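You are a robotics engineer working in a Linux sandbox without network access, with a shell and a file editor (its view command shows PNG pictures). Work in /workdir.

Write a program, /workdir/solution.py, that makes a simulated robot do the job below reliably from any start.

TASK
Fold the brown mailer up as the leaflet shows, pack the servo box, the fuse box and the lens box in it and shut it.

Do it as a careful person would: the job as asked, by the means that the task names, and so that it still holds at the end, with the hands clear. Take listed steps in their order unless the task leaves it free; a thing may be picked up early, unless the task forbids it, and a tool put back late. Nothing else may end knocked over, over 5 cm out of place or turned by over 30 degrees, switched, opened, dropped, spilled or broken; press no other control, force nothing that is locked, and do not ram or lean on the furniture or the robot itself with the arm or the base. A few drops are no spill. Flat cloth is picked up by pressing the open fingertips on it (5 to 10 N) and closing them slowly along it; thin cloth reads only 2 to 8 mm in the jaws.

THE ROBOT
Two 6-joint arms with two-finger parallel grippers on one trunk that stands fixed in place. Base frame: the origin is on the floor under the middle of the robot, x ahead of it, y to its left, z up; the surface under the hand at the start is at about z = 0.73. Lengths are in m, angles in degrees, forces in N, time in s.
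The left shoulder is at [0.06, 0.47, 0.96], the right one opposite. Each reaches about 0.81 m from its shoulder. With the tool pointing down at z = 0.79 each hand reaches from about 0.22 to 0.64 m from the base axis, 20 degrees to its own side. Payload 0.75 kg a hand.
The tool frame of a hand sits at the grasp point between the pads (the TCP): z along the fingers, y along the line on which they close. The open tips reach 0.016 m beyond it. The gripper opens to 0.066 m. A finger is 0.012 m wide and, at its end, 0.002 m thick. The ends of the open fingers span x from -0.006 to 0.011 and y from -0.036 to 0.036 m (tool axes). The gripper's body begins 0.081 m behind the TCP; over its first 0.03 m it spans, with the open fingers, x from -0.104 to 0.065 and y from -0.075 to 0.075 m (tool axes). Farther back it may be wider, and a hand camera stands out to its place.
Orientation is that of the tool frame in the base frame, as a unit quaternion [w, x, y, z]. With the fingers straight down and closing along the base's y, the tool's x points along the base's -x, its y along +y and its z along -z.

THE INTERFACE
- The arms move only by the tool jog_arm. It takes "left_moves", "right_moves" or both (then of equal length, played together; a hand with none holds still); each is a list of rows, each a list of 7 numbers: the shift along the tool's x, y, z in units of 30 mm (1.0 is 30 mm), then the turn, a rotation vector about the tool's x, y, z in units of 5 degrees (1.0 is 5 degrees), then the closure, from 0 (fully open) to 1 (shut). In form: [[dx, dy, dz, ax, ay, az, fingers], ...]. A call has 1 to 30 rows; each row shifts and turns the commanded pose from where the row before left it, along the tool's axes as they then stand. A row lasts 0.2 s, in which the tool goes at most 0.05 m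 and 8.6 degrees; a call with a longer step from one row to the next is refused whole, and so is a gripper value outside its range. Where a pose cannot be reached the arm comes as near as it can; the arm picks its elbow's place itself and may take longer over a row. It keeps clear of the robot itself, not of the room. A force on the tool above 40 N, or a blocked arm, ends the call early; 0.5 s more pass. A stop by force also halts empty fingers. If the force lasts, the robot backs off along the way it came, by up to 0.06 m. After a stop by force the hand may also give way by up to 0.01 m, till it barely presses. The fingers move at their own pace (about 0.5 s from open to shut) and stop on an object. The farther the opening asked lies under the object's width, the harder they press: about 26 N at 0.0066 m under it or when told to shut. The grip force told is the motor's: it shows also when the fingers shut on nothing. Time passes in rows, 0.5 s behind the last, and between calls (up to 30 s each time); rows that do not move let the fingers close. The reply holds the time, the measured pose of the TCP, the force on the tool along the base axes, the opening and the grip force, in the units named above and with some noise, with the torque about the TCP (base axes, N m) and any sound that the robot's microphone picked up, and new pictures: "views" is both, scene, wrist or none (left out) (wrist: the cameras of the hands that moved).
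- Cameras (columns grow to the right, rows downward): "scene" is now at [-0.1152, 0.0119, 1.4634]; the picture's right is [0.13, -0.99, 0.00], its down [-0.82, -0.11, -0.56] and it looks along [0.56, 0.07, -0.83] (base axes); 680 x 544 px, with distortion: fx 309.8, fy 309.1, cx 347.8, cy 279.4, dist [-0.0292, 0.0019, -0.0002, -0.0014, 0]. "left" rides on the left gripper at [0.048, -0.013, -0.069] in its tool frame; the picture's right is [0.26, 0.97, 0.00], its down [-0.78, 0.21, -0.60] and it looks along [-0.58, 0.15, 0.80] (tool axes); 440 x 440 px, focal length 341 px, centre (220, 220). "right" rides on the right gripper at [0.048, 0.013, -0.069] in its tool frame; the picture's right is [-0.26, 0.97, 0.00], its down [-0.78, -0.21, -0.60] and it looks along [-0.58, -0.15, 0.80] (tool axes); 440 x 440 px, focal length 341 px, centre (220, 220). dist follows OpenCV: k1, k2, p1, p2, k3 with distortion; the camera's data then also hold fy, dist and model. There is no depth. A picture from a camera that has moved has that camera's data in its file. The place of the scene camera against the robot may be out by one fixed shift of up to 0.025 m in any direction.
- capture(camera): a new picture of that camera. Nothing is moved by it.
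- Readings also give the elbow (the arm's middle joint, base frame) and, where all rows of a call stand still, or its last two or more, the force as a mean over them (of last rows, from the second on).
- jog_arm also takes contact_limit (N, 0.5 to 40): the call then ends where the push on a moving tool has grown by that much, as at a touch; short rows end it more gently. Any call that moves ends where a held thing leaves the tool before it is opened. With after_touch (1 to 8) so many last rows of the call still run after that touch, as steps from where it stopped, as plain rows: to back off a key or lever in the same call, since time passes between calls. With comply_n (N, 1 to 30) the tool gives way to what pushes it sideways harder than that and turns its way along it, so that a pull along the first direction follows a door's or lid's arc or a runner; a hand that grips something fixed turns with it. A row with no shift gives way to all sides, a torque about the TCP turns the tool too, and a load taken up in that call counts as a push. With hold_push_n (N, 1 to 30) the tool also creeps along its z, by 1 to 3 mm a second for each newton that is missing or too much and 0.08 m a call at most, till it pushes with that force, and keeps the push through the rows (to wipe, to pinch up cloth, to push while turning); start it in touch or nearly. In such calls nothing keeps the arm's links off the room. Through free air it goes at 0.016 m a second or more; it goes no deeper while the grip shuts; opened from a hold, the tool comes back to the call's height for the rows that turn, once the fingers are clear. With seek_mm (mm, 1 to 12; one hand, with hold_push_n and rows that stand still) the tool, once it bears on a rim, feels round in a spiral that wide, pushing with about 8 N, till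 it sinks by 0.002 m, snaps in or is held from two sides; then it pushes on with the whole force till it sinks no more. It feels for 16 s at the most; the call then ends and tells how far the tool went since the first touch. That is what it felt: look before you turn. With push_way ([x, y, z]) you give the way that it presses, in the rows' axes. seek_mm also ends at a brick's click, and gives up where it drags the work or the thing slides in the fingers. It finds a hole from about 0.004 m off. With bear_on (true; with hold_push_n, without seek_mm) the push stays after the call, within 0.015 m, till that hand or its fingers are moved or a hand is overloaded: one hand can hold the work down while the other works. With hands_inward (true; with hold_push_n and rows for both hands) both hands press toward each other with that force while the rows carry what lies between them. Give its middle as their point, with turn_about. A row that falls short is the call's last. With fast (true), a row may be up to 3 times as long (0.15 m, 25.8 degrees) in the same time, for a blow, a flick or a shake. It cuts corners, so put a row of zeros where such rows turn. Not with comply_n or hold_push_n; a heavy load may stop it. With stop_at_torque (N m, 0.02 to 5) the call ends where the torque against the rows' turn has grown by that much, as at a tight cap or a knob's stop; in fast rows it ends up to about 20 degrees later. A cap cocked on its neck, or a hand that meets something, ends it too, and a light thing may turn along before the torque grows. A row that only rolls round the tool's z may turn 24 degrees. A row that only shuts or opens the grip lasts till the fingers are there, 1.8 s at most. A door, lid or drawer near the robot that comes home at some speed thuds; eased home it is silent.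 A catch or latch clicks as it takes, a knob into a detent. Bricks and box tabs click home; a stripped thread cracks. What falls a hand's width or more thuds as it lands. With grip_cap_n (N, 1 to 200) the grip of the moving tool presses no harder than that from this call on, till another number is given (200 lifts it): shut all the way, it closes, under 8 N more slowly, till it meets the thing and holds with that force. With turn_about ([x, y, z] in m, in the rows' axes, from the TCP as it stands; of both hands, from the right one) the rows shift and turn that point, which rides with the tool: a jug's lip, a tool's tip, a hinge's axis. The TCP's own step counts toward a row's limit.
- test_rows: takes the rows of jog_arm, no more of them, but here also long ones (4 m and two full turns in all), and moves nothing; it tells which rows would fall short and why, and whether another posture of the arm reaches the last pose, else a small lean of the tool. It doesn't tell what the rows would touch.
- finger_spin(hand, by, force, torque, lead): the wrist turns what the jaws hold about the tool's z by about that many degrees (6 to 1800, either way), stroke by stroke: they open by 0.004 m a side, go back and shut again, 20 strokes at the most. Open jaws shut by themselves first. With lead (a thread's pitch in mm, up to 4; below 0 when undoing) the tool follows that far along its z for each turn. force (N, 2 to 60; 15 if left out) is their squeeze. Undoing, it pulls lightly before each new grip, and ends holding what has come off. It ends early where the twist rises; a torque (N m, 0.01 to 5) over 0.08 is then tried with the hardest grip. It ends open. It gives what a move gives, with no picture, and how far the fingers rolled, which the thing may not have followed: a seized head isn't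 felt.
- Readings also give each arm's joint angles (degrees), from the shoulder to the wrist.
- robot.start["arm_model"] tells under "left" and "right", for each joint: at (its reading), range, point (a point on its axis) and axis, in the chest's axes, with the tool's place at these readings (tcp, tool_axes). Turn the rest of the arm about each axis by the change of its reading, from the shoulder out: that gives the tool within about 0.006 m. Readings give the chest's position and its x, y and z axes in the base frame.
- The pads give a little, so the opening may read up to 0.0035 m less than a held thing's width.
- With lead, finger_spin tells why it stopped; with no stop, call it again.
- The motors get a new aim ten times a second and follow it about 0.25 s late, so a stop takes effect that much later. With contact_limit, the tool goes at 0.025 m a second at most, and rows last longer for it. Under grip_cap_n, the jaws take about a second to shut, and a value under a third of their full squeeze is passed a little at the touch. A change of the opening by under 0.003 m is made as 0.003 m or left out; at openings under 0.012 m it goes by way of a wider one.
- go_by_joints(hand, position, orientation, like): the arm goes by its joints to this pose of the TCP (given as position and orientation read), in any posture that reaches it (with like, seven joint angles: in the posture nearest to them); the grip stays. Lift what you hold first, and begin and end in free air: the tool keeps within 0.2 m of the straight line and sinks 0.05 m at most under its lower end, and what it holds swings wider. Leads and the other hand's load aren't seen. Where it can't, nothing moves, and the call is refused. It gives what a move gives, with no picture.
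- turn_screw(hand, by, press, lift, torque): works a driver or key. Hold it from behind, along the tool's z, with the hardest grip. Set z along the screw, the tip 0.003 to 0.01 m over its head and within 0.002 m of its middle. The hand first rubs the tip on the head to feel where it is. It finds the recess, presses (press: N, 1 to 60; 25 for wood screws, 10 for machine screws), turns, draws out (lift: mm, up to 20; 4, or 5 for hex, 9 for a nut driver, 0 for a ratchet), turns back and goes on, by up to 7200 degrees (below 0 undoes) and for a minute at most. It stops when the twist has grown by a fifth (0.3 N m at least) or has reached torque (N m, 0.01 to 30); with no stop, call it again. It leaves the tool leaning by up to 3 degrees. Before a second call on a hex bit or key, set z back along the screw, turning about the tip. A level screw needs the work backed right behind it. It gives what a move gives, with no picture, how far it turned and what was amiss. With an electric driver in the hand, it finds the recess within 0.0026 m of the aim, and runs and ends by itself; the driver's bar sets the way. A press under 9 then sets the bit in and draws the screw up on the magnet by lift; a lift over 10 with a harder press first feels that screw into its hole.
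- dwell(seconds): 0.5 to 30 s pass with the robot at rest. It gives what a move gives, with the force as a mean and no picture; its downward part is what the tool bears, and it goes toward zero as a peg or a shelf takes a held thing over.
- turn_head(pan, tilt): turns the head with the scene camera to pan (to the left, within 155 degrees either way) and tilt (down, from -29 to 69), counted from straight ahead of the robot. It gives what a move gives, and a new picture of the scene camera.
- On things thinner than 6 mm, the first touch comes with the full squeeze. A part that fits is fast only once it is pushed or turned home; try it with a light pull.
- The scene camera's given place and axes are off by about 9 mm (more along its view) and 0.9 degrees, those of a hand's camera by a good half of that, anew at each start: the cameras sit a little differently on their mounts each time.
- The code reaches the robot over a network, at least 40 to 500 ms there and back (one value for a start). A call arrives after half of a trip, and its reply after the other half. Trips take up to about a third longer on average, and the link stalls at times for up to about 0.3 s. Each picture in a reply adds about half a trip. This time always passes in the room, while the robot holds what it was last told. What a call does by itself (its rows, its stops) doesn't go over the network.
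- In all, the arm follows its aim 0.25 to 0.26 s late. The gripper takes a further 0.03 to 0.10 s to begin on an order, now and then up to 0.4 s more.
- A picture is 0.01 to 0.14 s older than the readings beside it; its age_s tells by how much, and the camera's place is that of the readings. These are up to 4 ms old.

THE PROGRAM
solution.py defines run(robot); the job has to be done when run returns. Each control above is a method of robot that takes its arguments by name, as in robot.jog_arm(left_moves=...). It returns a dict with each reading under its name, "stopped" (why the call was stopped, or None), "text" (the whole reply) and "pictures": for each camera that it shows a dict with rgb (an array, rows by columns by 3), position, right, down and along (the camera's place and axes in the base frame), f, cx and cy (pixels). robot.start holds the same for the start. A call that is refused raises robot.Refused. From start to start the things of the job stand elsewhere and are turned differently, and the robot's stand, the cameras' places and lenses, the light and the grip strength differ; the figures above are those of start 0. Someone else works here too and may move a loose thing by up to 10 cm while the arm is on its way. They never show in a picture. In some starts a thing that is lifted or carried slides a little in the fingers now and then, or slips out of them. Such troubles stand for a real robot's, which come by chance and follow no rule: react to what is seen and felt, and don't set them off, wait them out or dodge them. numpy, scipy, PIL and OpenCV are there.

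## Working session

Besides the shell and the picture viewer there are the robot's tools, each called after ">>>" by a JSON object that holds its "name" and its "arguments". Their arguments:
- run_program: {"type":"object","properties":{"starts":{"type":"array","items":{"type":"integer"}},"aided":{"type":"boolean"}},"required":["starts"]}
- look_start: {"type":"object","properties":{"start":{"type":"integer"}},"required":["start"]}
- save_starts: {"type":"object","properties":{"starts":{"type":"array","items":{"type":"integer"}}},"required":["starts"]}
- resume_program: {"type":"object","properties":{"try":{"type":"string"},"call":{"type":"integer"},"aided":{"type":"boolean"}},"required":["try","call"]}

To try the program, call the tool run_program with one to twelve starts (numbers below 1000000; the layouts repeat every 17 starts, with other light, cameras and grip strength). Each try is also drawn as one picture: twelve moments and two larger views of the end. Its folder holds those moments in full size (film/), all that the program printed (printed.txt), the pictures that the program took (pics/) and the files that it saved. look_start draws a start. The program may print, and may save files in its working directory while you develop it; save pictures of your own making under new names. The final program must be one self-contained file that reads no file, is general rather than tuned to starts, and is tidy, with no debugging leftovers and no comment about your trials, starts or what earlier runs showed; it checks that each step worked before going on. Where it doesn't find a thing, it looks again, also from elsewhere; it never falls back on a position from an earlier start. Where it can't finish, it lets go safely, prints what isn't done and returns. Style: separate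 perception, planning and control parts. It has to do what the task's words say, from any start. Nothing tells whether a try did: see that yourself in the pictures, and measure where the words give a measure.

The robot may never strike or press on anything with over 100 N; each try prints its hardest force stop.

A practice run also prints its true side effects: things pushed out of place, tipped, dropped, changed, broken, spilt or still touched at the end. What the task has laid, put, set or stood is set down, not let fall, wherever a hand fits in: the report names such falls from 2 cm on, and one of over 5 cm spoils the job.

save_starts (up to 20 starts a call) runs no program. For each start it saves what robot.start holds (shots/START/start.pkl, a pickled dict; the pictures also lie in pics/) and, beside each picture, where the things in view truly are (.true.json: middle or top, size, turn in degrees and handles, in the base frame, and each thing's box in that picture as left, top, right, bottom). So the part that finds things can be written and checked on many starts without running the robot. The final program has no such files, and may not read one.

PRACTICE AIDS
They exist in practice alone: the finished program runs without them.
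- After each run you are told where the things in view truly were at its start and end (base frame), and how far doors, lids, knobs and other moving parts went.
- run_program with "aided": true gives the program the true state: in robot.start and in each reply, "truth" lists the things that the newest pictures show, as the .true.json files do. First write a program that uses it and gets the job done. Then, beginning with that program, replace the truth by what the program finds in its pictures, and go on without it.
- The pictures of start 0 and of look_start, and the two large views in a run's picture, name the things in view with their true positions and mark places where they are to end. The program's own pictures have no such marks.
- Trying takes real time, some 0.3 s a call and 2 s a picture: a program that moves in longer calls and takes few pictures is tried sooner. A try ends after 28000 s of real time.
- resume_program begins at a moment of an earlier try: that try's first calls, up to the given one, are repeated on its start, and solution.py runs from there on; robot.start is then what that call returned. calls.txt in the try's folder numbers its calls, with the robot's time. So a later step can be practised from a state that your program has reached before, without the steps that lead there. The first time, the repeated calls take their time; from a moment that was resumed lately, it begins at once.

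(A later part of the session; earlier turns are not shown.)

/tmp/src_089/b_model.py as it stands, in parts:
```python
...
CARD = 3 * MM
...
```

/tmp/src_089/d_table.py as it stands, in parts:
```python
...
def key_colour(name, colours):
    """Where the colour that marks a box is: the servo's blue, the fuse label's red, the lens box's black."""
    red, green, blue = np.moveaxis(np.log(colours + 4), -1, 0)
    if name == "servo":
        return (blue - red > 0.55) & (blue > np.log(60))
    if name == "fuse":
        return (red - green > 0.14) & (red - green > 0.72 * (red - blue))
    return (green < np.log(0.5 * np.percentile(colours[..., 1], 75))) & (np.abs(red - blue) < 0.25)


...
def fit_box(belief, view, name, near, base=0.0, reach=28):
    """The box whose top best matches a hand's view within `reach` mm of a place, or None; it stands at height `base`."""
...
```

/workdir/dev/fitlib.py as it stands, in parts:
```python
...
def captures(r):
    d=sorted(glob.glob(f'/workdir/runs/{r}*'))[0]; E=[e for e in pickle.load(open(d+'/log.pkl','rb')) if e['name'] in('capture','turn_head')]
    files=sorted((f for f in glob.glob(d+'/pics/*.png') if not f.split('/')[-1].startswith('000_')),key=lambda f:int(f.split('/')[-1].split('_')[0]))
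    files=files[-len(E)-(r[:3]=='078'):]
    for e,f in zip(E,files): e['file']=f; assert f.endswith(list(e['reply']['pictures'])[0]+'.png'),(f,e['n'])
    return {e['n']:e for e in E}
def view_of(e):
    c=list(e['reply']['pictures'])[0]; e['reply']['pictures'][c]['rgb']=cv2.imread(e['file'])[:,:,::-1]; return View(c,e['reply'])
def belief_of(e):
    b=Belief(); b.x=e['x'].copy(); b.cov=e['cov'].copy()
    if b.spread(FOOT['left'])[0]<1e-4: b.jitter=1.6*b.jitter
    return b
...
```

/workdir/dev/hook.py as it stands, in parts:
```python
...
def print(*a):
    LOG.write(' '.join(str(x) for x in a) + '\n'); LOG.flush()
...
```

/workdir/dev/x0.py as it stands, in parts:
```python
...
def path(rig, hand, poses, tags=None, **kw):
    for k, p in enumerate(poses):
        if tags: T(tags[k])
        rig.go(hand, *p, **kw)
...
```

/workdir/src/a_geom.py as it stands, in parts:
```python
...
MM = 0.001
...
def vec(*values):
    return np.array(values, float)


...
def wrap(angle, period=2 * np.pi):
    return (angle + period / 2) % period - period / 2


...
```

View /tmp/m.png

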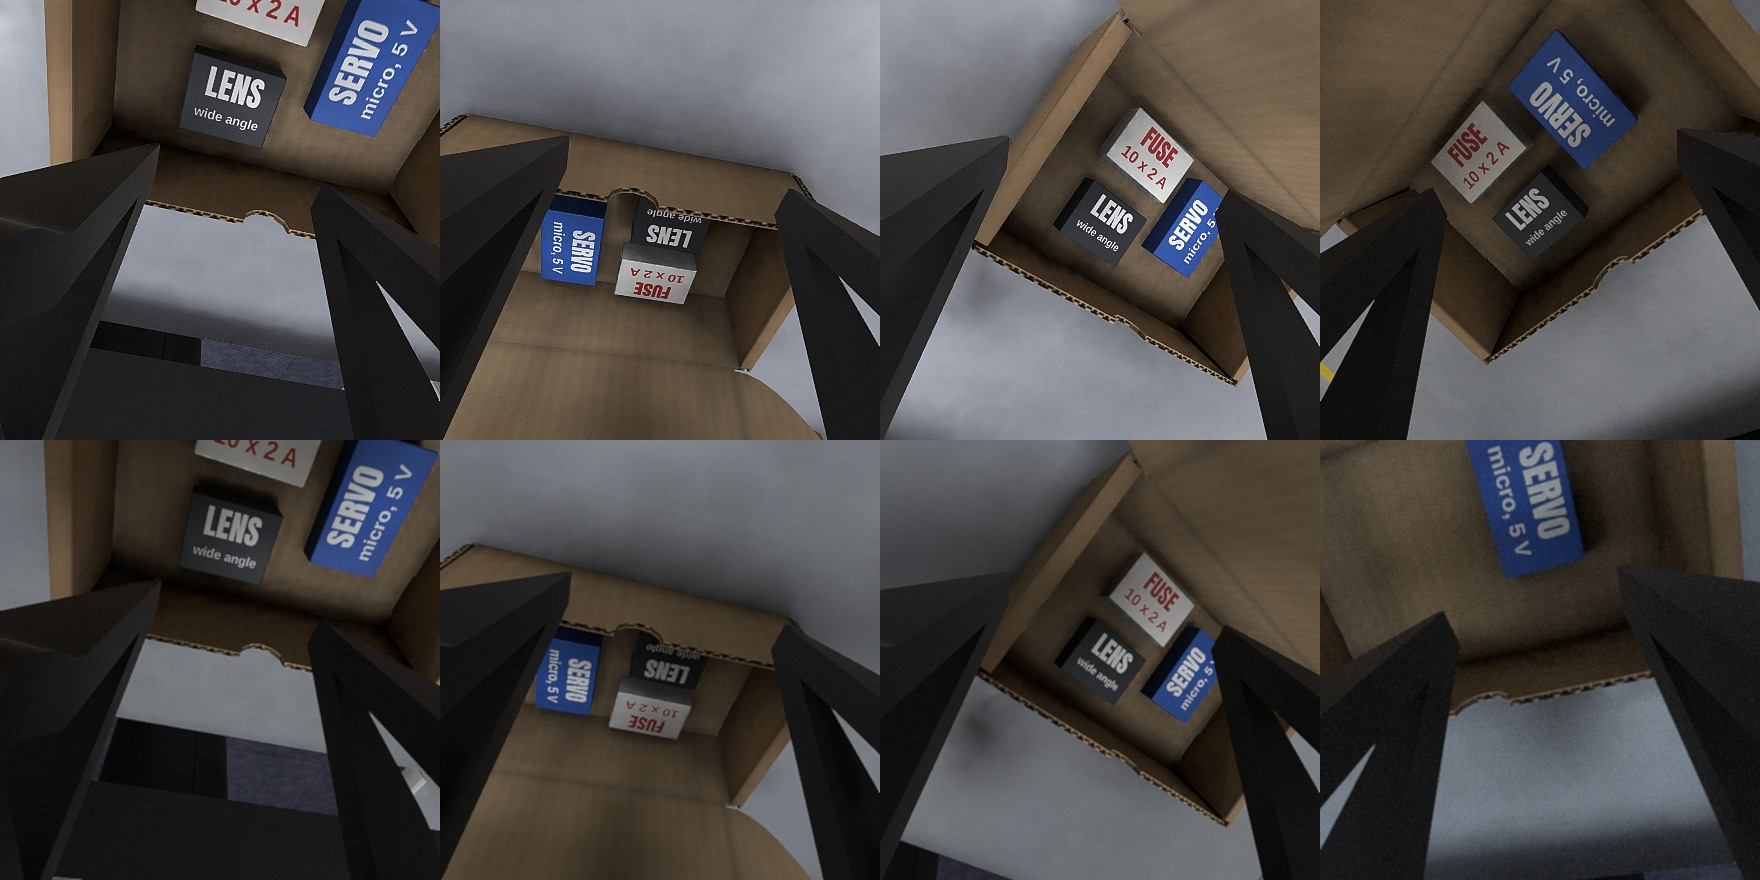

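```bash
cd /workdir; dev/E <<'X'
sub('d_table.py','''    return (green < np.log(0.5 * np.percentile(colours[..., 1], 75))) & (np.abs(red - blue) < 0.25)
''','''    grey = (np.abs(red - blue) < 0.25) & (colours[..., 1] > 0)
    return grey & (green < np.percentile(green[grey], 85) - np.log(2)) if grey.any() else grey
''')
X
cat > dev/sights.py <<'E'
import sys,re; sys.path.insert(0,'/workdir/dev')
from fitlib import *
bad=0;tot=0;err=[]
for r in sys.argv[1:]:
  for d in sorted(glob.glob('/workdir/runs/'+r+'*')):
    C=captures(d.split('/')[-1])
    for l in open(d+'/log.txt'):
        m=re.match(r'#(\d+) SIGHT (\S*) (left|right) (\w+) (True|False) (\S*) true (\S+)',l)
        if not m: continue
        n,name,ok=int(m[1]),m[4],m[5]=='True'; t=vec(*map(float,m[7].split(',')))
        e=C[n]; b=belief_of(e); v=view_of(e); base=CARD if t[2]>741 else 0
        box=fit_box(b,v,name,t[:3]*MM+vec(0.004,0.002,0),base); tot+=1
        if box: err.append([*(box.place[:2]/MM-t[:2]),wrap(box.yaw-t[3],180)])
        if bool(box)!=ok or not box or np.abs(err[-1]).max()>12: print(d[-11:],n,m[2][-20:],name,'was',ok,'now',box and np.round(err[-1]))
print(tot,np.std(err,0))
E
OMP_NUM_THREADS=1 python3 dev/sights.py 090 | cut -c1-150 | tail -50
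```

```text
/090_start1 592 pack/transfer servo was False now None
090_start11 652 pack/transfer lens was False now [-1. -3.  1.]
090_start12 639 pack/transfer lens was False now [ 4. -3.  0.]
090_start13 592 pack/transfer lens was False now [3. 1. 1.]
090_start13 595 ack/transfer/inspect lens was False now [15.  2. -0.]
090_start13 598 ack/transfer/inspect lens was False now [3. 2. 1.]
090_start13 602 fer/find_box/inspect lens was False now [15.  2. -2.]
090_start13 605 fer/find_box/inspect lens was False now [ 3.  1. -2.]
090_start13 608 fer/find_box/inspect lens was False now None
090_start13 611 fer/find_box/inspect lens was False now None
090_start13 614 fer/find_box/inspect lens was False now None
090_start13 620 fer/find_box/inspect lens was False now [15.  1. -0.]
090_start13 623 fer/find_box/inspect lens was False now [ 3.  1. -2.]
090_start13 632 fer/find_box/inspect lens was False now [15.  3.  1.]
090_start15 599 pack/transfer lens was False now [9. 5. 0.]
090_start15 602 ack/transfer/inspect lens was False now [18.  5.  0.]
090_start15 605 ack/transfer/inspect lens was False now [9. 5. 0.]
090_start15 609 fer/find_box/inspect lens was False now None
090_start15 612 fer/find_box/inspect lens was False now [9. 5. 0.]
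090_start15 614 fer/find_box/inspect lens was False now None
090_start15 617 fer/find_box/inspect lens was False now None
090_start15 625 fer/find_box/inspect lens was True now [18.  5. -2.]
/090_start4 591 pack/transfer lens was False now [ 5.  0. -1.]
/090_start4 594 ack/transfer/inspect lens was False now [16. -2. -1.]
/090_start4 597 ack/transfer/inspect lens was False now [ 5. -1. -1.]
/090_start4 601 fer/find_box/inspect lens was False now None
/090_start4 604 fer/find_box/inspect lens was False now [ 5.  0. -1.]
/090_start4 608 fer/find_box/inspect lens was False now None
/090_start4 611 fer/find_box/inspect lens was False now [ 4. -1. -1.]
/090_start4 616 fer/find_box/inspect lens was False now [16. -0. -1.]
/090_start6 611 pack/transfer lens was False now [6. 5. 0.]
/090_start6 614 ack/transfer/inspect lens was False now [14.  4.  0.]
/090_start9 680 pack/transfer lens was False now [2. 0. 0.]
159 [4.647 2.955 0.833]
```

```bash
cd /workdir; wc -l src/*.py; ls dev runs | tail -40; cat dev/S; cat dev/L
```

```text
   171 src/a_geom.py
   119 src/b_model.py
   481 src/c_belief.py
    82 src/d_table.py
   236 src/f_plan.py
   247 src/g_poses.py
   184 src/h_layout.py
   207 src/k_control.py
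   367 src/m_skills.py
   533 src/n_job.py
  2627 total
082_start8
083_start11
083_start4
083_start7
083_start8
084_start0
084_start1
084_start11
084_start13
084_start4
084_start7
084_start8
085_start11
085_start15
085_start2
085_start3
085_start5
085_start7
085_start9
086_start10
086_start11
086_start15
086_start2
086_start3
086_start6
086_start7
086_start9
087_start3
088_start3
089_start3
090_start0
090_start1
090_start11
090_start12
090_start13
090_start15
090_start4
090_start6
090_start8
090_start9
#!/bin/bash
# S run...: summary of runs
for r in "$@"; do d=$(ls -d /workdir/runs/$r* | head -1); echo "--- $(basename $d)"; grep -E '^(==|While|RESULT|Traceback|[A-Za-z]*Error)' $d/log.txt | cut -c1-${W:-170}; done
#!/bin/bash
# L run [from [to [width]]]: log of a run
d=$(ls -d /workdir/runs/$1* | head -1)
awk -v a=${2:-0} -v b=${3:-99999} '/^#/{n=substr($1,2)+0} n>=a && n<=b' $d/log.txt | cut -c1-${4:-200}
```

```bash
cd /workdir; cat src/n_job.py
```

```text
# ----------------------------------------------------------------------------
# The job, step by step
# ----------------------------------------------------------------------------

class Job(Boxes):

    @property
    def lead(self):
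        return lead_hand(self.bay)

    @property
    def helper(self):
        return OTHER[self.lead]

    def steps(self):
        return [("find the mailer and calibrate the arms", self.get_bearings),
                ("lay the blank out within reach", self.lay_out),
                ("lift the edges of the side walls", self.lift_side_edges),
                ("raise the back wall", self.raise_back),
                ("raise the front wall", self.raise_front),
                ("turn the ears in", self.turn_ears),
                ("fold and lock one side wall", self.fold_first_side),
                ("fold and lock the other side wall", self.fold_second_side),
                ("pack the boxes", self.pack_boxes),
                ("bend the tuck and the wings", self.bend_flaps),
                ("shut the lid", self.shut_lid)]

    def reach_fold(self, hinge, least, act, tries=3):
        self.ensure(f"fold the {hinge} part", lambda: self.belief.knows(hinge) and self.belief.fold(hinge) >= least, act, tries)

    def get_bearings(self):
        for hand in SIDE:
            self.rig.jump(hand, home(hand))
        for head in (None, (0, 56), (12, 62), (-12, 50)):
            if head:
                self.rig.call("turn_head", pan=head[0], tilt=head[1])
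            view = self.view("scene")
            fit = search_mailer(self.belief, view)
            self.bay = survey_bay(fit.belief, view) if trusted(fit) and fit.score > 40 else None
            if self.bay:
                break
        else:
            raise Failure("the mailer and its bay are not to be seen")
        self.belief.adopt(fit.belief)
        self.ensure("calibrate the arms", lambda: all(self.belief.spread(ZEROS[hand])[3:].max() < 0.012 for hand in SIDE),
                    lambda: self.calibrate(CALIBRATION_VIEWS))
        self.bay = survey_bay(self.belief, self.view("scene")) or self.bay

    def calibrate(self, views):
        """Learns the arms' and cameras' errors by looking at the flat blank in many attitudes."""
        for hand in SIDE:
            for *angles, (u, v), distance in views:
                pose = vantage_near(self.obstacles(hand), self.belief.point(u, SIDE[hand] * v, 0), distance, *angles)
                if pose is not None:
                    with contextlib.suppress(NoWay):
                        self.travel(hand, pose, hold=2)
                        self.look(hand, slip=0)
                        self.belief.adopt(fit_fingers(self.belief, self.last_views[hand]))
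            self.go_home(hand)

    def lay_out(self):
        flat, upright = work_places(self.bay)

        def make_room():
            self.make_room(swept_room(self.belief, flat) + work_room(self.bay, flat, FLAT_WORK_ROOM),
                           work_room(self.bay, upright, UPRIGHT_WORK_ROOM))

        def tow():
            make_room()
            self.tow(flat)

        self.ensure("tow the blank", lambda: lies_at(self.belief, flat, 8 * MM, 3), tow, tries=5)
        self.calibrate(WORKING_VIEWS)
        self.belief.end_calibration()
        make_room()

    def nip(self, hand, nip):
        """Spans a low panel with the jaws and rolls the hand over the inner finger, which creases the panel up."""
        rig = self.rig

        def pose(roll, opening=FULL_OPENING):
            return nip_pose(self.belief, nip, roll, opening)

        def pinching(rolls):
            return [pose(roll, rig.opening(hand))._replace(grip=1.0) for roll in rolls]

        self.approach(hand, lambda: shifted(pose(NIP_LEVEL), 8 * MM * Z), back=0.04)
        with self.folding({nip.panel: (self.belief.fold(nip.panel) + 13, 9)}):
            rig.land(hand, pose(NIP_LEVEL))
            rig.press(hand, nip.push, nip.finger)
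            level = np.degrees(np.arcsin(unit(rig.tip(hand, -nip.finger) - rig.tip(hand, nip.finger))[2])) - 0.7
            rig.go(hand, pose(NIP_LEVEL, FULL_OPENING - (nip.gap + 3) * MM), hold=1)
            rig.go(hand, *pinching([level]), hold=5, grip_cap_n=nip.squeeze)
            span = rig.opening(hand)
            rig.go(hand, *pinching(np.linspace(level, nip.roll, 7)[1:]), step_angle=8.3, hold=2, grip_cap_n=nip.squeeze)
            if rig.opening(hand) > 0.85 * span:
                rig.exert(hand, -Z * nip.push * 0.7, nip.finger)
                rig.go(hand, *pinching(nip.roll - vec(7, 15, 22)), grip_cap_n=6)
                off = shifted(pose(nip.roll - 22), 3 * MM * Z)
            else:
                off = shifted(rig.goal(hand), 8 * MM * Z)._replace(grip=grip_for(rig.opening(hand) / MM + 10))
            rig.exert(hand, 0)
            rig.go(hand, off, shifted(pose(8), 0.018 * Z), step_angle=5, **FREE_GRIP)
        self.measure(hand, [nip.panel], least=1)

    def lift_edge(self, hand, part, least):
        def act():
            self.go_home(OTHER[hand])
            self.nip(hand, nip_for(hand, part))

        self.reach_fold(nip_for(hand, part).panel, least, act, tries=5)

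    def lift_side_edges(self):
        for hand in (self.helper, self.lead):
            self.lift_edge(hand, "inner", 17)

    def raise_back(self):
        hand, wing = self.lead, self.lead + " wing"

        def by_the_wing():
            self.lift_edge(hand, "wing", 13)
            self.anchor(self.helper)
            with self.folding({"back": (48, 15), "lid": (1, 3), "tuck": (0, 2), wing: (15, 8)}):
                self.swing_back_up(hand)
            self.measure(hand, ["back", "lid", wing])

        def by_the_tuck():
            self.anchor(self.helper)
            with self.folding({"back": (80, 6), "lid": (1, 3), "tuck": (0, 3)}):
                self.bend(hand, "back", 146, lambda angle: back_push_pose(self.belief, hand, angle), "tuck", 1.25, 20)
            self.measure(hand, ["back", "lid", "tuck"])

        self.reach_fold("back", 30, by_the_wing)
        self.reach_fold("back", 76, by_the_tuck)

    def swing_back_up(self, hand):
        """Slides a finger under a wing, grips it, and swings the lid and the back wall up by it."""
        rig = self.rig

        def hold(back, grip=1.0):
            return wing_hold_pose(self.belief, hand, back, grip)

        self.approach(hand, lambda: scoop_pose(self.belief, hand, 145))
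        rig.go(hand, scoop_pose(self.belief, hand, 112), hold(0, 0.0), step=0.006)
        rig.go(hand, *(hold(0, grip) for grip in np.linspace(0.1, 0.9, 9)))
        rig.go(hand, hold(0), hold=3, grip_cap_n=14)
        for angles in (np.linspace(8, 102, 12), np.linspace(92, 60, 4)):
            rig.go(hand, *map(hold, angles), step=0.012)
        rig.grip(hand, 0.6, **FREE_GRIP)
        rig.back_out(hand, 0.05)

    def keep_in_place(self, hand):
        """Anchors the mailer with a hand at the place where its walls are folded."""
        place = work_places(self.bay)[1]
        self.ensure("tow the mailer", lambda: lies_at(self.belief, place, 12 * MM, 4), lambda: self.tow(place))
        self.anchor(hand)

    def raise_front(self):
        hand, nip = self.lead, nip_for(self.lead, "front")

        def lift():
            self.keep_in_place(self.helper)
            self.nip(hand, nip_for(hand, "flat front") if self.belief.fold("front") < 7 else nip)

        def curl():
            self.keep_in_place(self.helper)
            with self.folding({"front": (80, 8)}):
                self.curl_front(hand, nip)
            self.retire(hand)
            self.measure(hand, ["front"])

        room = work_room(self.bay, work_places(self.bay)[1], UPRIGHT_WORK_ROOM)
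        self.go_home(hand)
        self.make_room(room, room)
        self.reach_fold("front", 22, lift, tries=6)
        self.reach_fold("front", 62, curl)

    def curl_front(self, hand, nip):
        """Turns the nipped front wall right over with the outer finger, so that it stays up."""
        rig, inward, finger = self.rig, self.belief.axes @ X, TIP - 0.02 * nip.finger * Y

        def pose(angle):
            return curl_pose(self.belief, nip, start, angle)

        start = self.belief.fold("front")
        self.approach(hand, lambda: shifted(pose(start), -6 * MM * inward))
        rig.exert(hand, 3 * inward, at=finger)
        rig.go(hand, pose(start), hold=1)
        angles = [start] + [angle for angle in (43, 64, 90, 111, 139) if angle > start + 4]
        for first, last in zip(angles, angles[1:]):
            force = 4 * inward if last <= 90 else 5 * inner_normal(self.belief, "front", {"front": last})
            rig.exert(hand, force, at=finger)
            rig.go(hand, *map(pose, np.linspace(first, last, 4)[1:]), step=0.005)
        rig.wait(10)
        rig.exert(hand, 0)
        rig.go(hand, *map(pose, (125, 110, 95, 80)), shifted(pose(76), -6 * MM * inward), step=0.008)

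    def turn_ear(self, hand, wall, least=80):
        ear = f"{hand} {wall} ear"

        def act():
            if not self.rig.pressing(OTHER[hand]):
                self.go_home(hand)
                self.keep_in_place(OTHER[hand])
            with self.folding({ear: (88, 8), wall: (66, 5)}):
                self.bend(hand, ear, 150, lambda angle: ear_push_pose(self.belief, hand, wall, angle), ear, 2.0, 10)
            self.measure(hand, [ear, wall])

        self.reach_fold(ear, least, act)

    def turn_ears(self):
        for hand, wall in itertools.product((self.lead, self.helper), ("back", "front")):
            self.turn_ear(hand, wall)

    def lies_low(self, hand):
        return self.belief.fold(hand + " outer") < 28

    def fold_first_side(self):
        def lift():
            for hand, wall in itertools.product((self.lead, self.helper), ("back", "front")):
                self.turn_ear(hand, wall, 70)
            self.bear_on(self.helper, lambda: floor_hold_pose(self.belief, self.helper), 14)
            self.lift_wall(self.lead)

        self.lock_side(self.lead, lift, self.stand_walls)

    def fold_second_side(self):
        def lift():
            self.clamp(self.lead)
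            for wall in ("back", "front"):
                self.turn_ear(self.helper, wall, 70)
            self.clamp(self.lead)
            self.lift_wall(self.helper)

        self.lock_side(self.helper, lift, self.clamp)
        self.let_go()

    def lock_side(self, hand, lift, steady):
        """Folds a side wall, while the other hand steadies the mailer, till both its tabs are heard to click home."""
        hinges, clicks = wall_hinges(hand), self.rig.clicks

        def locked():
            return self.rig.clicks >= clicks + 2

        def act():
            if self.lies_low(hand):
                lift()
            with self.folding({"front": (UPRIGHT, 2), "back": (UPRIGHT, 2)}):
                steady(OTHER[hand])
                self.fold_wall(hand)
                if not locked():
                    self.measure(hand, hinges)
                    raise Failure("the wall's tabs have not caught")

        self.ensure(f"lock the {hand} wall", locked, act, tries=5)
        self.belief.settle(locked_folds(hand))

    def stand_walls(self, hand):
        """Holds front and back wall upright, and the mailer down, by bearing on the two ears of a side."""
        rig, walls = self.rig, ("front", "back")

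        def standing():
            return vec(*map(self.belief.fold, walls))

        def pose(angles):
            return shifted(ear_span_pose(landed, hand, angles, start), offset)

        self.approach(hand, lambda: shifted(ear_span_pose(self.belief, hand, standing(), standing()), 8 * MM * Z), back=0.01)
        landed, start, offset = self.belief.copy(), standing(), -rig.lag(hand) * (1, 1, 0)
        rig.go(hand, pose(start), step=0.004)
        rig.press(hand, 14)
        asked, change = start, UPRIGHT - start
        for _ in range(4):
            with self.folding({wall: (UPRIGHT, 4) for wall in walls}):
                rig.go(hand, *map(pose, np.linspace(asked, asked + change, 2 + int(np.abs(change).max() / 2))), hold=3)
            self.measure(OTHER[hand], walls, least=1)
            asked, change = asked + change, UPRIGHT - standing()
            if np.abs(change).max() < 2.5:
                return
            if np.abs(change).max() > 9:
                break
        raise Failure("the front and back walls do not stand upright")

    def fold_wall(self, hand):
        """Rolls a half-raised side wall over the ears and presses its tabs home."""
        hinges = wall_hinges(hand)
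        if sum(map(self.belief.fold, hinges)) < 250:
            self.roll_wall(hand)
        else:
            self.approach(hand, lambda: over_wall_pose(self.belief, hand, 8, 82, 75, 28), back=0.01)
        with self.folding({name: (90, 15) for name in hinges}):
            self.pinch_wall(hand)
            self.lock_wall(hand)

    def push_wall(self, hand, keys, hold=0):
        """Takes the finger that bears on a side wall through some rows of key values."""
        def pose(at):
            return wall_pose(self.belief, hand, between_keys(keys, at))

        for at in np.arange(0.5, len(keys) - 0.9, 0.5):
            self.rig.exert(hand, between_keys(keys, at)[-1] * pose(at)[1], at=TIP + 0.018 * SIDE[hand] * Y)
            self.rig.go(hand, *(pose(at - less / 8)[0] for less in (3, 2, 1, 0)), step=0.008, hold=hold)

    def lift_wall(self, hand):
        def start():
            return wall_pose(self.belief, hand, lifting_keys(self.belief, hand)[0])[0]

        self.approach(hand, lambda: shifted(start(), 0.02 * SIDE[hand] * self.belief.axes @ Y))
        keys = lifting_keys(self.belief, hand)
        with self.folding(dict(zip(wall_hinges(hand), ((50, 8), (keys[0, 1] + 2, 4), (keys[0, 2] + 5, 6))))):
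            self.rig.go(hand, start(), step=0.008)
            self.push_wall(hand, keys)
        self.retire(hand, 0.04)
        self.measure(hand, wall_hinges(hand), least=1)
        if self.lies_low(hand):
            raise Failure("the wall has not come up")

    def roll_wall(self, hand):
        def start(gap=0):
            pose, normal = wall_pose(self.belief, hand, rolling_keys(self.belief, hand)[0])
            return shifted(pose, -gap * normal)

        self.approach(hand, lambda: start(8 * MM), back=0.04)
        keys = rolling_keys(self.belief, hand)
        ears = {f"{hand} {wall} ear": (90, 2) for wall in ("front", "back")}
        with self.folding({**ears, **dict(zip(wall_hinges(hand), ((80, 10), (70, 15), (80, 15))))}):
            self.rig.land(hand, start())
            self.push_wall(hand, keys, hold=1)

    def pinch_wall(self, hand):
        """Pinches a rolled wall together, which brings its tabs over their slots."""
        def pinch(opening):
            return wall_pinch_pose(self.belief, hand, opening)

        self.rig.exert(hand, 2 * Z)
        self.rig.go(hand, pinch(28), step=0.003)
        self.rig.go(hand, pinch(20)._replace(grip=1.0), hold=2)
        self.rig.go(hand, pinch(9.4)._replace(grip=1.0), step=0.003, hold=3)
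        if not 5 * MM < self.rig.opening(hand) < 15 * MM:
            raise Failure("the wall has not rolled over")
        self.rig.press(hand, 10)

    def lock_wall(self, hand):
        """Presses a pinched wall down, first by its faces and then from the top."""
        rig = self.rig
        for force in (18, 28, 8):
            rig.exert(hand, -force * Z)
            rig.go(hand, rig.goal(hand), hold=3)
        rig.exert(hand, 0)
        rig.grip(hand, grip_for(30))
        rig.back_out(hand, 0.07, step=0.015)
        rig.go(hand, over_wall_pose(self.belief, hand, 0, 88.5, 76, 4), hold=2)
        rig.land(hand, over_wall_pose(self.belief, hand, 0, 88.5, 64, 4))
        rig.press(hand, 22)
        rig.wait(1)
        rig.press(hand, 0)
        rig.shift(hand, 0.015 * Z)

    def clamp(self, hand):
        """Holds the mailer by a locked side wall."""
        if not self.rig.grips(hand):
            self.approach(hand, lambda: over_wall_pose(self.belief, hand, 10, 89.7, 75, 26), back=0.01)
            self.rig.land(hand, over_wall_pose(self.belief, hand, 10, 89.7, 35, 26), step=0.015)
            self.rig.grip(hand, 1.0, hold=4)
            self.rig.press(hand, 8)

    def pack(self, name):
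        def act():
            plan = best_transfer(self.grasps(name), slot(self.belief, name), self.both_obstacles(without=name), True)
            if plan:
                self.transfer(name, *plan, inside=True)
            else:
                self.park([name], Zones(swept_room(self.belief, self.belief.x[POSE])))

        self.ensure(f"pack the {name} box", lambda: is_packed(self.belief, self.box(name)), act, tries=6)

    def pack_boxes(self):
        self.look(slip=2 * MM)
        for name in SLOTS:
            self.pack(name)

    def hold_inside(self, hand):
        """Holds the mailer down by the packed box on the hand's side."""
        def pose():
            return inside_hold_pose(self.belief, hand, self.boxes["fuse" if hand == "left" else "servo"])

        if not self.rig.pressing(hand):
            self.go_home(OTHER[hand])
            self.travel(hand, shifted(pose(), 8 * MM * Z - 0.085 * pose().axes[:, 2]))
            self.rig.go(hand, shifted(pose(), 8 * MM * Z))
            self.rig.land(hand, pose())
            self.rig.press(hand, 15)

    def leave_inside(self, hand):
        if self.rig.pressing(hand):
            self.rig.exert(hand, 0)
            self.rig.shift(hand, 5 * MM * Z)
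            self.rig.back_out(hand, 0.085)

    def bend_flaps(self):
        def bend(hand, hinge, rest, move):
            def act():
                self.leave_inside(hand)
                self.hold_inside(OTHER[hand])
                with self.folding({hinge: (rest, 15), "lid": (self.belief.fold("lid"), 3)}):
                    move(hand)
                self.measure(hand, [hinge, "lid"])

            self.reach_fold(hinge, 0.82 * rest, act)

        bend(self.helper, "tuck", 60, self.bend_tuck)
        for hand in (self.helper, self.lead):
            bend(hand, hand + " wing", 103, self.bend_wing)
        self.go_home(self.lead)
        self.leave_inside(self.helper)

    def bend_tuck(self, hand):
        rig = self.rig

        def pose(angle, grip=1.0):
            return tuck_hold_pose(self.belief, hand, angle, grip)

        self.approach(hand, lambda: pose(self.belief.fold("tuck"), 0.6))
        rig.grip(hand, 1.0, hold=4, grip_cap_n=14)
        rig.go(hand, *map(pose, np.linspace(self.belief.fold("tuck"), 105, 13)), step_angle=5)
        rig.wait(6)
        rig.go(hand, *map(pose, np.linspace(105, 68, 5)), step_angle=5)
        rig.grip(hand, 0.7, **FREE_GRIP)
        rig.back_out(hand, 0.07)

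    def bend_wing(self, hand):
        """Folds a wing right over and pinches it to the lid, so that it springs back no farther than square."""
        rig, wing = self.rig, hand + " wing"

        def pose(angle):
            return wing_pose(self.belief, hand, angle)

        def normal(angle):
            return inner_normal(self.belief, wing, {wing: angle})

        self.approach(hand, lambda: shifted(pose(self.belief.fold(wing)), -0.01 * normal(self.belief.fold(wing))), 0.04)
        angles = [self.belief.fold(wing)] + [a for a in (30, 60, 90, 115, 140) if a > self.belief.fold(wing) + 5]
        for first, last in zip(angles, angles[1:]):
            force = 3 * normal(last - 10) * ((0.3, 1, 0) if last > 120 else 1)
            rig.exert(hand, force, at=TIP + 0.025 * SIDE[hand] * Y)
            rig.go(hand, *map(pose, np.linspace(first, last, 5)[1:]), step=0.006)
        rig.exert(hand, 0)
        rig.go(hand, pose(160), pose(175)._replace(grip=1.0), hold=4, grip_cap_n=9)
        rig.wait(10)
        rig.go(hand, *map(pose, (160, 140, 120, 100, 80)), step=0.008, **FREE_GRIP)
        rig.back_out(hand, 0.04)

    def hold_wall(self, hand):
        self.bear_on(hand, lambda: wall_hold_pose(self.belief, hand), 18, -SIDE[hand])

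    def shut_lid(self):
        def crease():
            self.hold_wall(self.helper)
            with self.folding({"lid": (49, 10), "tuck": (60, 8)}):
                self.crease_lid(self.lead)
            self.measure(self.lead, ["lid", "tuck"])

        def shut():
            self.reach_fold("lid", 35, crease)
            self.hold_wall(self.helper)
            with self.folding({"lid": (88, 12), "tuck": (90, 4), "left wing": (103, 4), "right wing": (103, 4)}):
                self.tuck_in(self.lead)
            self.go_home(self.helper)
            self.measure(self.lead, ["lid"])

        self.reach_fold("lid", 86, shut)

    def crease_lid(self, hand):
        """Draws the lid forward by the root of its tuck and holds it there till its crease has set."""
        rig = self.rig

        def pose(lid, tuck):
            return crease_pose(self.belief, hand, lid, tuck)

        def short_of_tuck():
            return shifted(pose(self.belief.fold("lid"), self.belief.fold("tuck")), -8 * MM * inner_normal(self.belief, "tuck", {}))

        self.approach(hand, short_of_tuck, back=0.02)
        rig.go(hand, pose(self.belief.fold("lid"), self.belief.fold("tuck")), step=0.004)
        angles = [self.belief.fold("lid")] + [a for a in (12, 25, 40, 55, 68, 78) if a > self.belief.fold("lid") + 3]
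        for first, last in zip(angles, angles[1:]):
            along, _, across = self.belief.frames({"lid": last})["lid"][0].T
            rig.exert(hand, 2.7 * across - 4 * along)
            rig.go(hand, pose((first + last) / 2, 72), pose(last, 72), step=0.008)
        rig.wait(10)
        rig.exert(hand, 0)
        rig.go(hand, pose(65, 65), pose(52, 60), pose(40, 55), step=0.008)
        self.retire(hand, 0.02)

    def tuck_in(self, hand):
        """Squeezes the tuck under the lid, steers it in behind the front wall, and presses the lid down."""
        rig, s = self.rig, SIDE[hand]

        def angles(at):
            keys = [(self.belief.fold("lid"), self.belief.fold("tuck")), (53, 78), (54, 96), (55, 113), (62, 114), (70, 107)]
            return between_keys(keys, at)

        def pose(at):
            return straddle_pose(self.belief, hand, *angles(at))

        self.approach(hand, lambda: shifted(pose(0), 8 * MM * Z), back=0.02)
        for at in np.arange(0.5, 5.1, 0.5):
            folds = dict(zip(("lid", "tuck"), angles(at)))
            rig.exert(hand, min(3, 1 + at) * inner_normal(self.belief, "tuck", folds)
                      + np.interp(at, (0, 3, 5), (0, 1, 2.5)) * inner_normal(self.belief, "lid", folds))
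            rig.go(hand, pose(at - 0.25), pose(at), step=0.005, step_angle=3)
        rig.exert(hand, -3 * Z, at=TIP + 0.025 * s * Y)
        rig.go(hand, lid_press_pose(self.belief, hand, 71, 46, -24), lid_press_pose(self.belief, hand, 72), step_angle=3)
        rig.go(hand, *(lid_press_pose(self.belief, hand, lid) for lid in (78, 84, 91)), step=0.005)
        rig.press(hand, 6, s)
        rig.wait(10)
        self.retire(hand)


def run(robot):
    job = Job(robot)
    steps = job.steps()
    try:
        while steps:
            steps[0][1]()
            steps.pop(0)
        print("The mailer is folded, packed and shut.")
    except Failure as failure:
        print(f"Stopped: {failure}. Not done: {'; '.join(name for name, _ in steps)}.")
    with contextlib.suppress(Failure):
        job.let_go()
```

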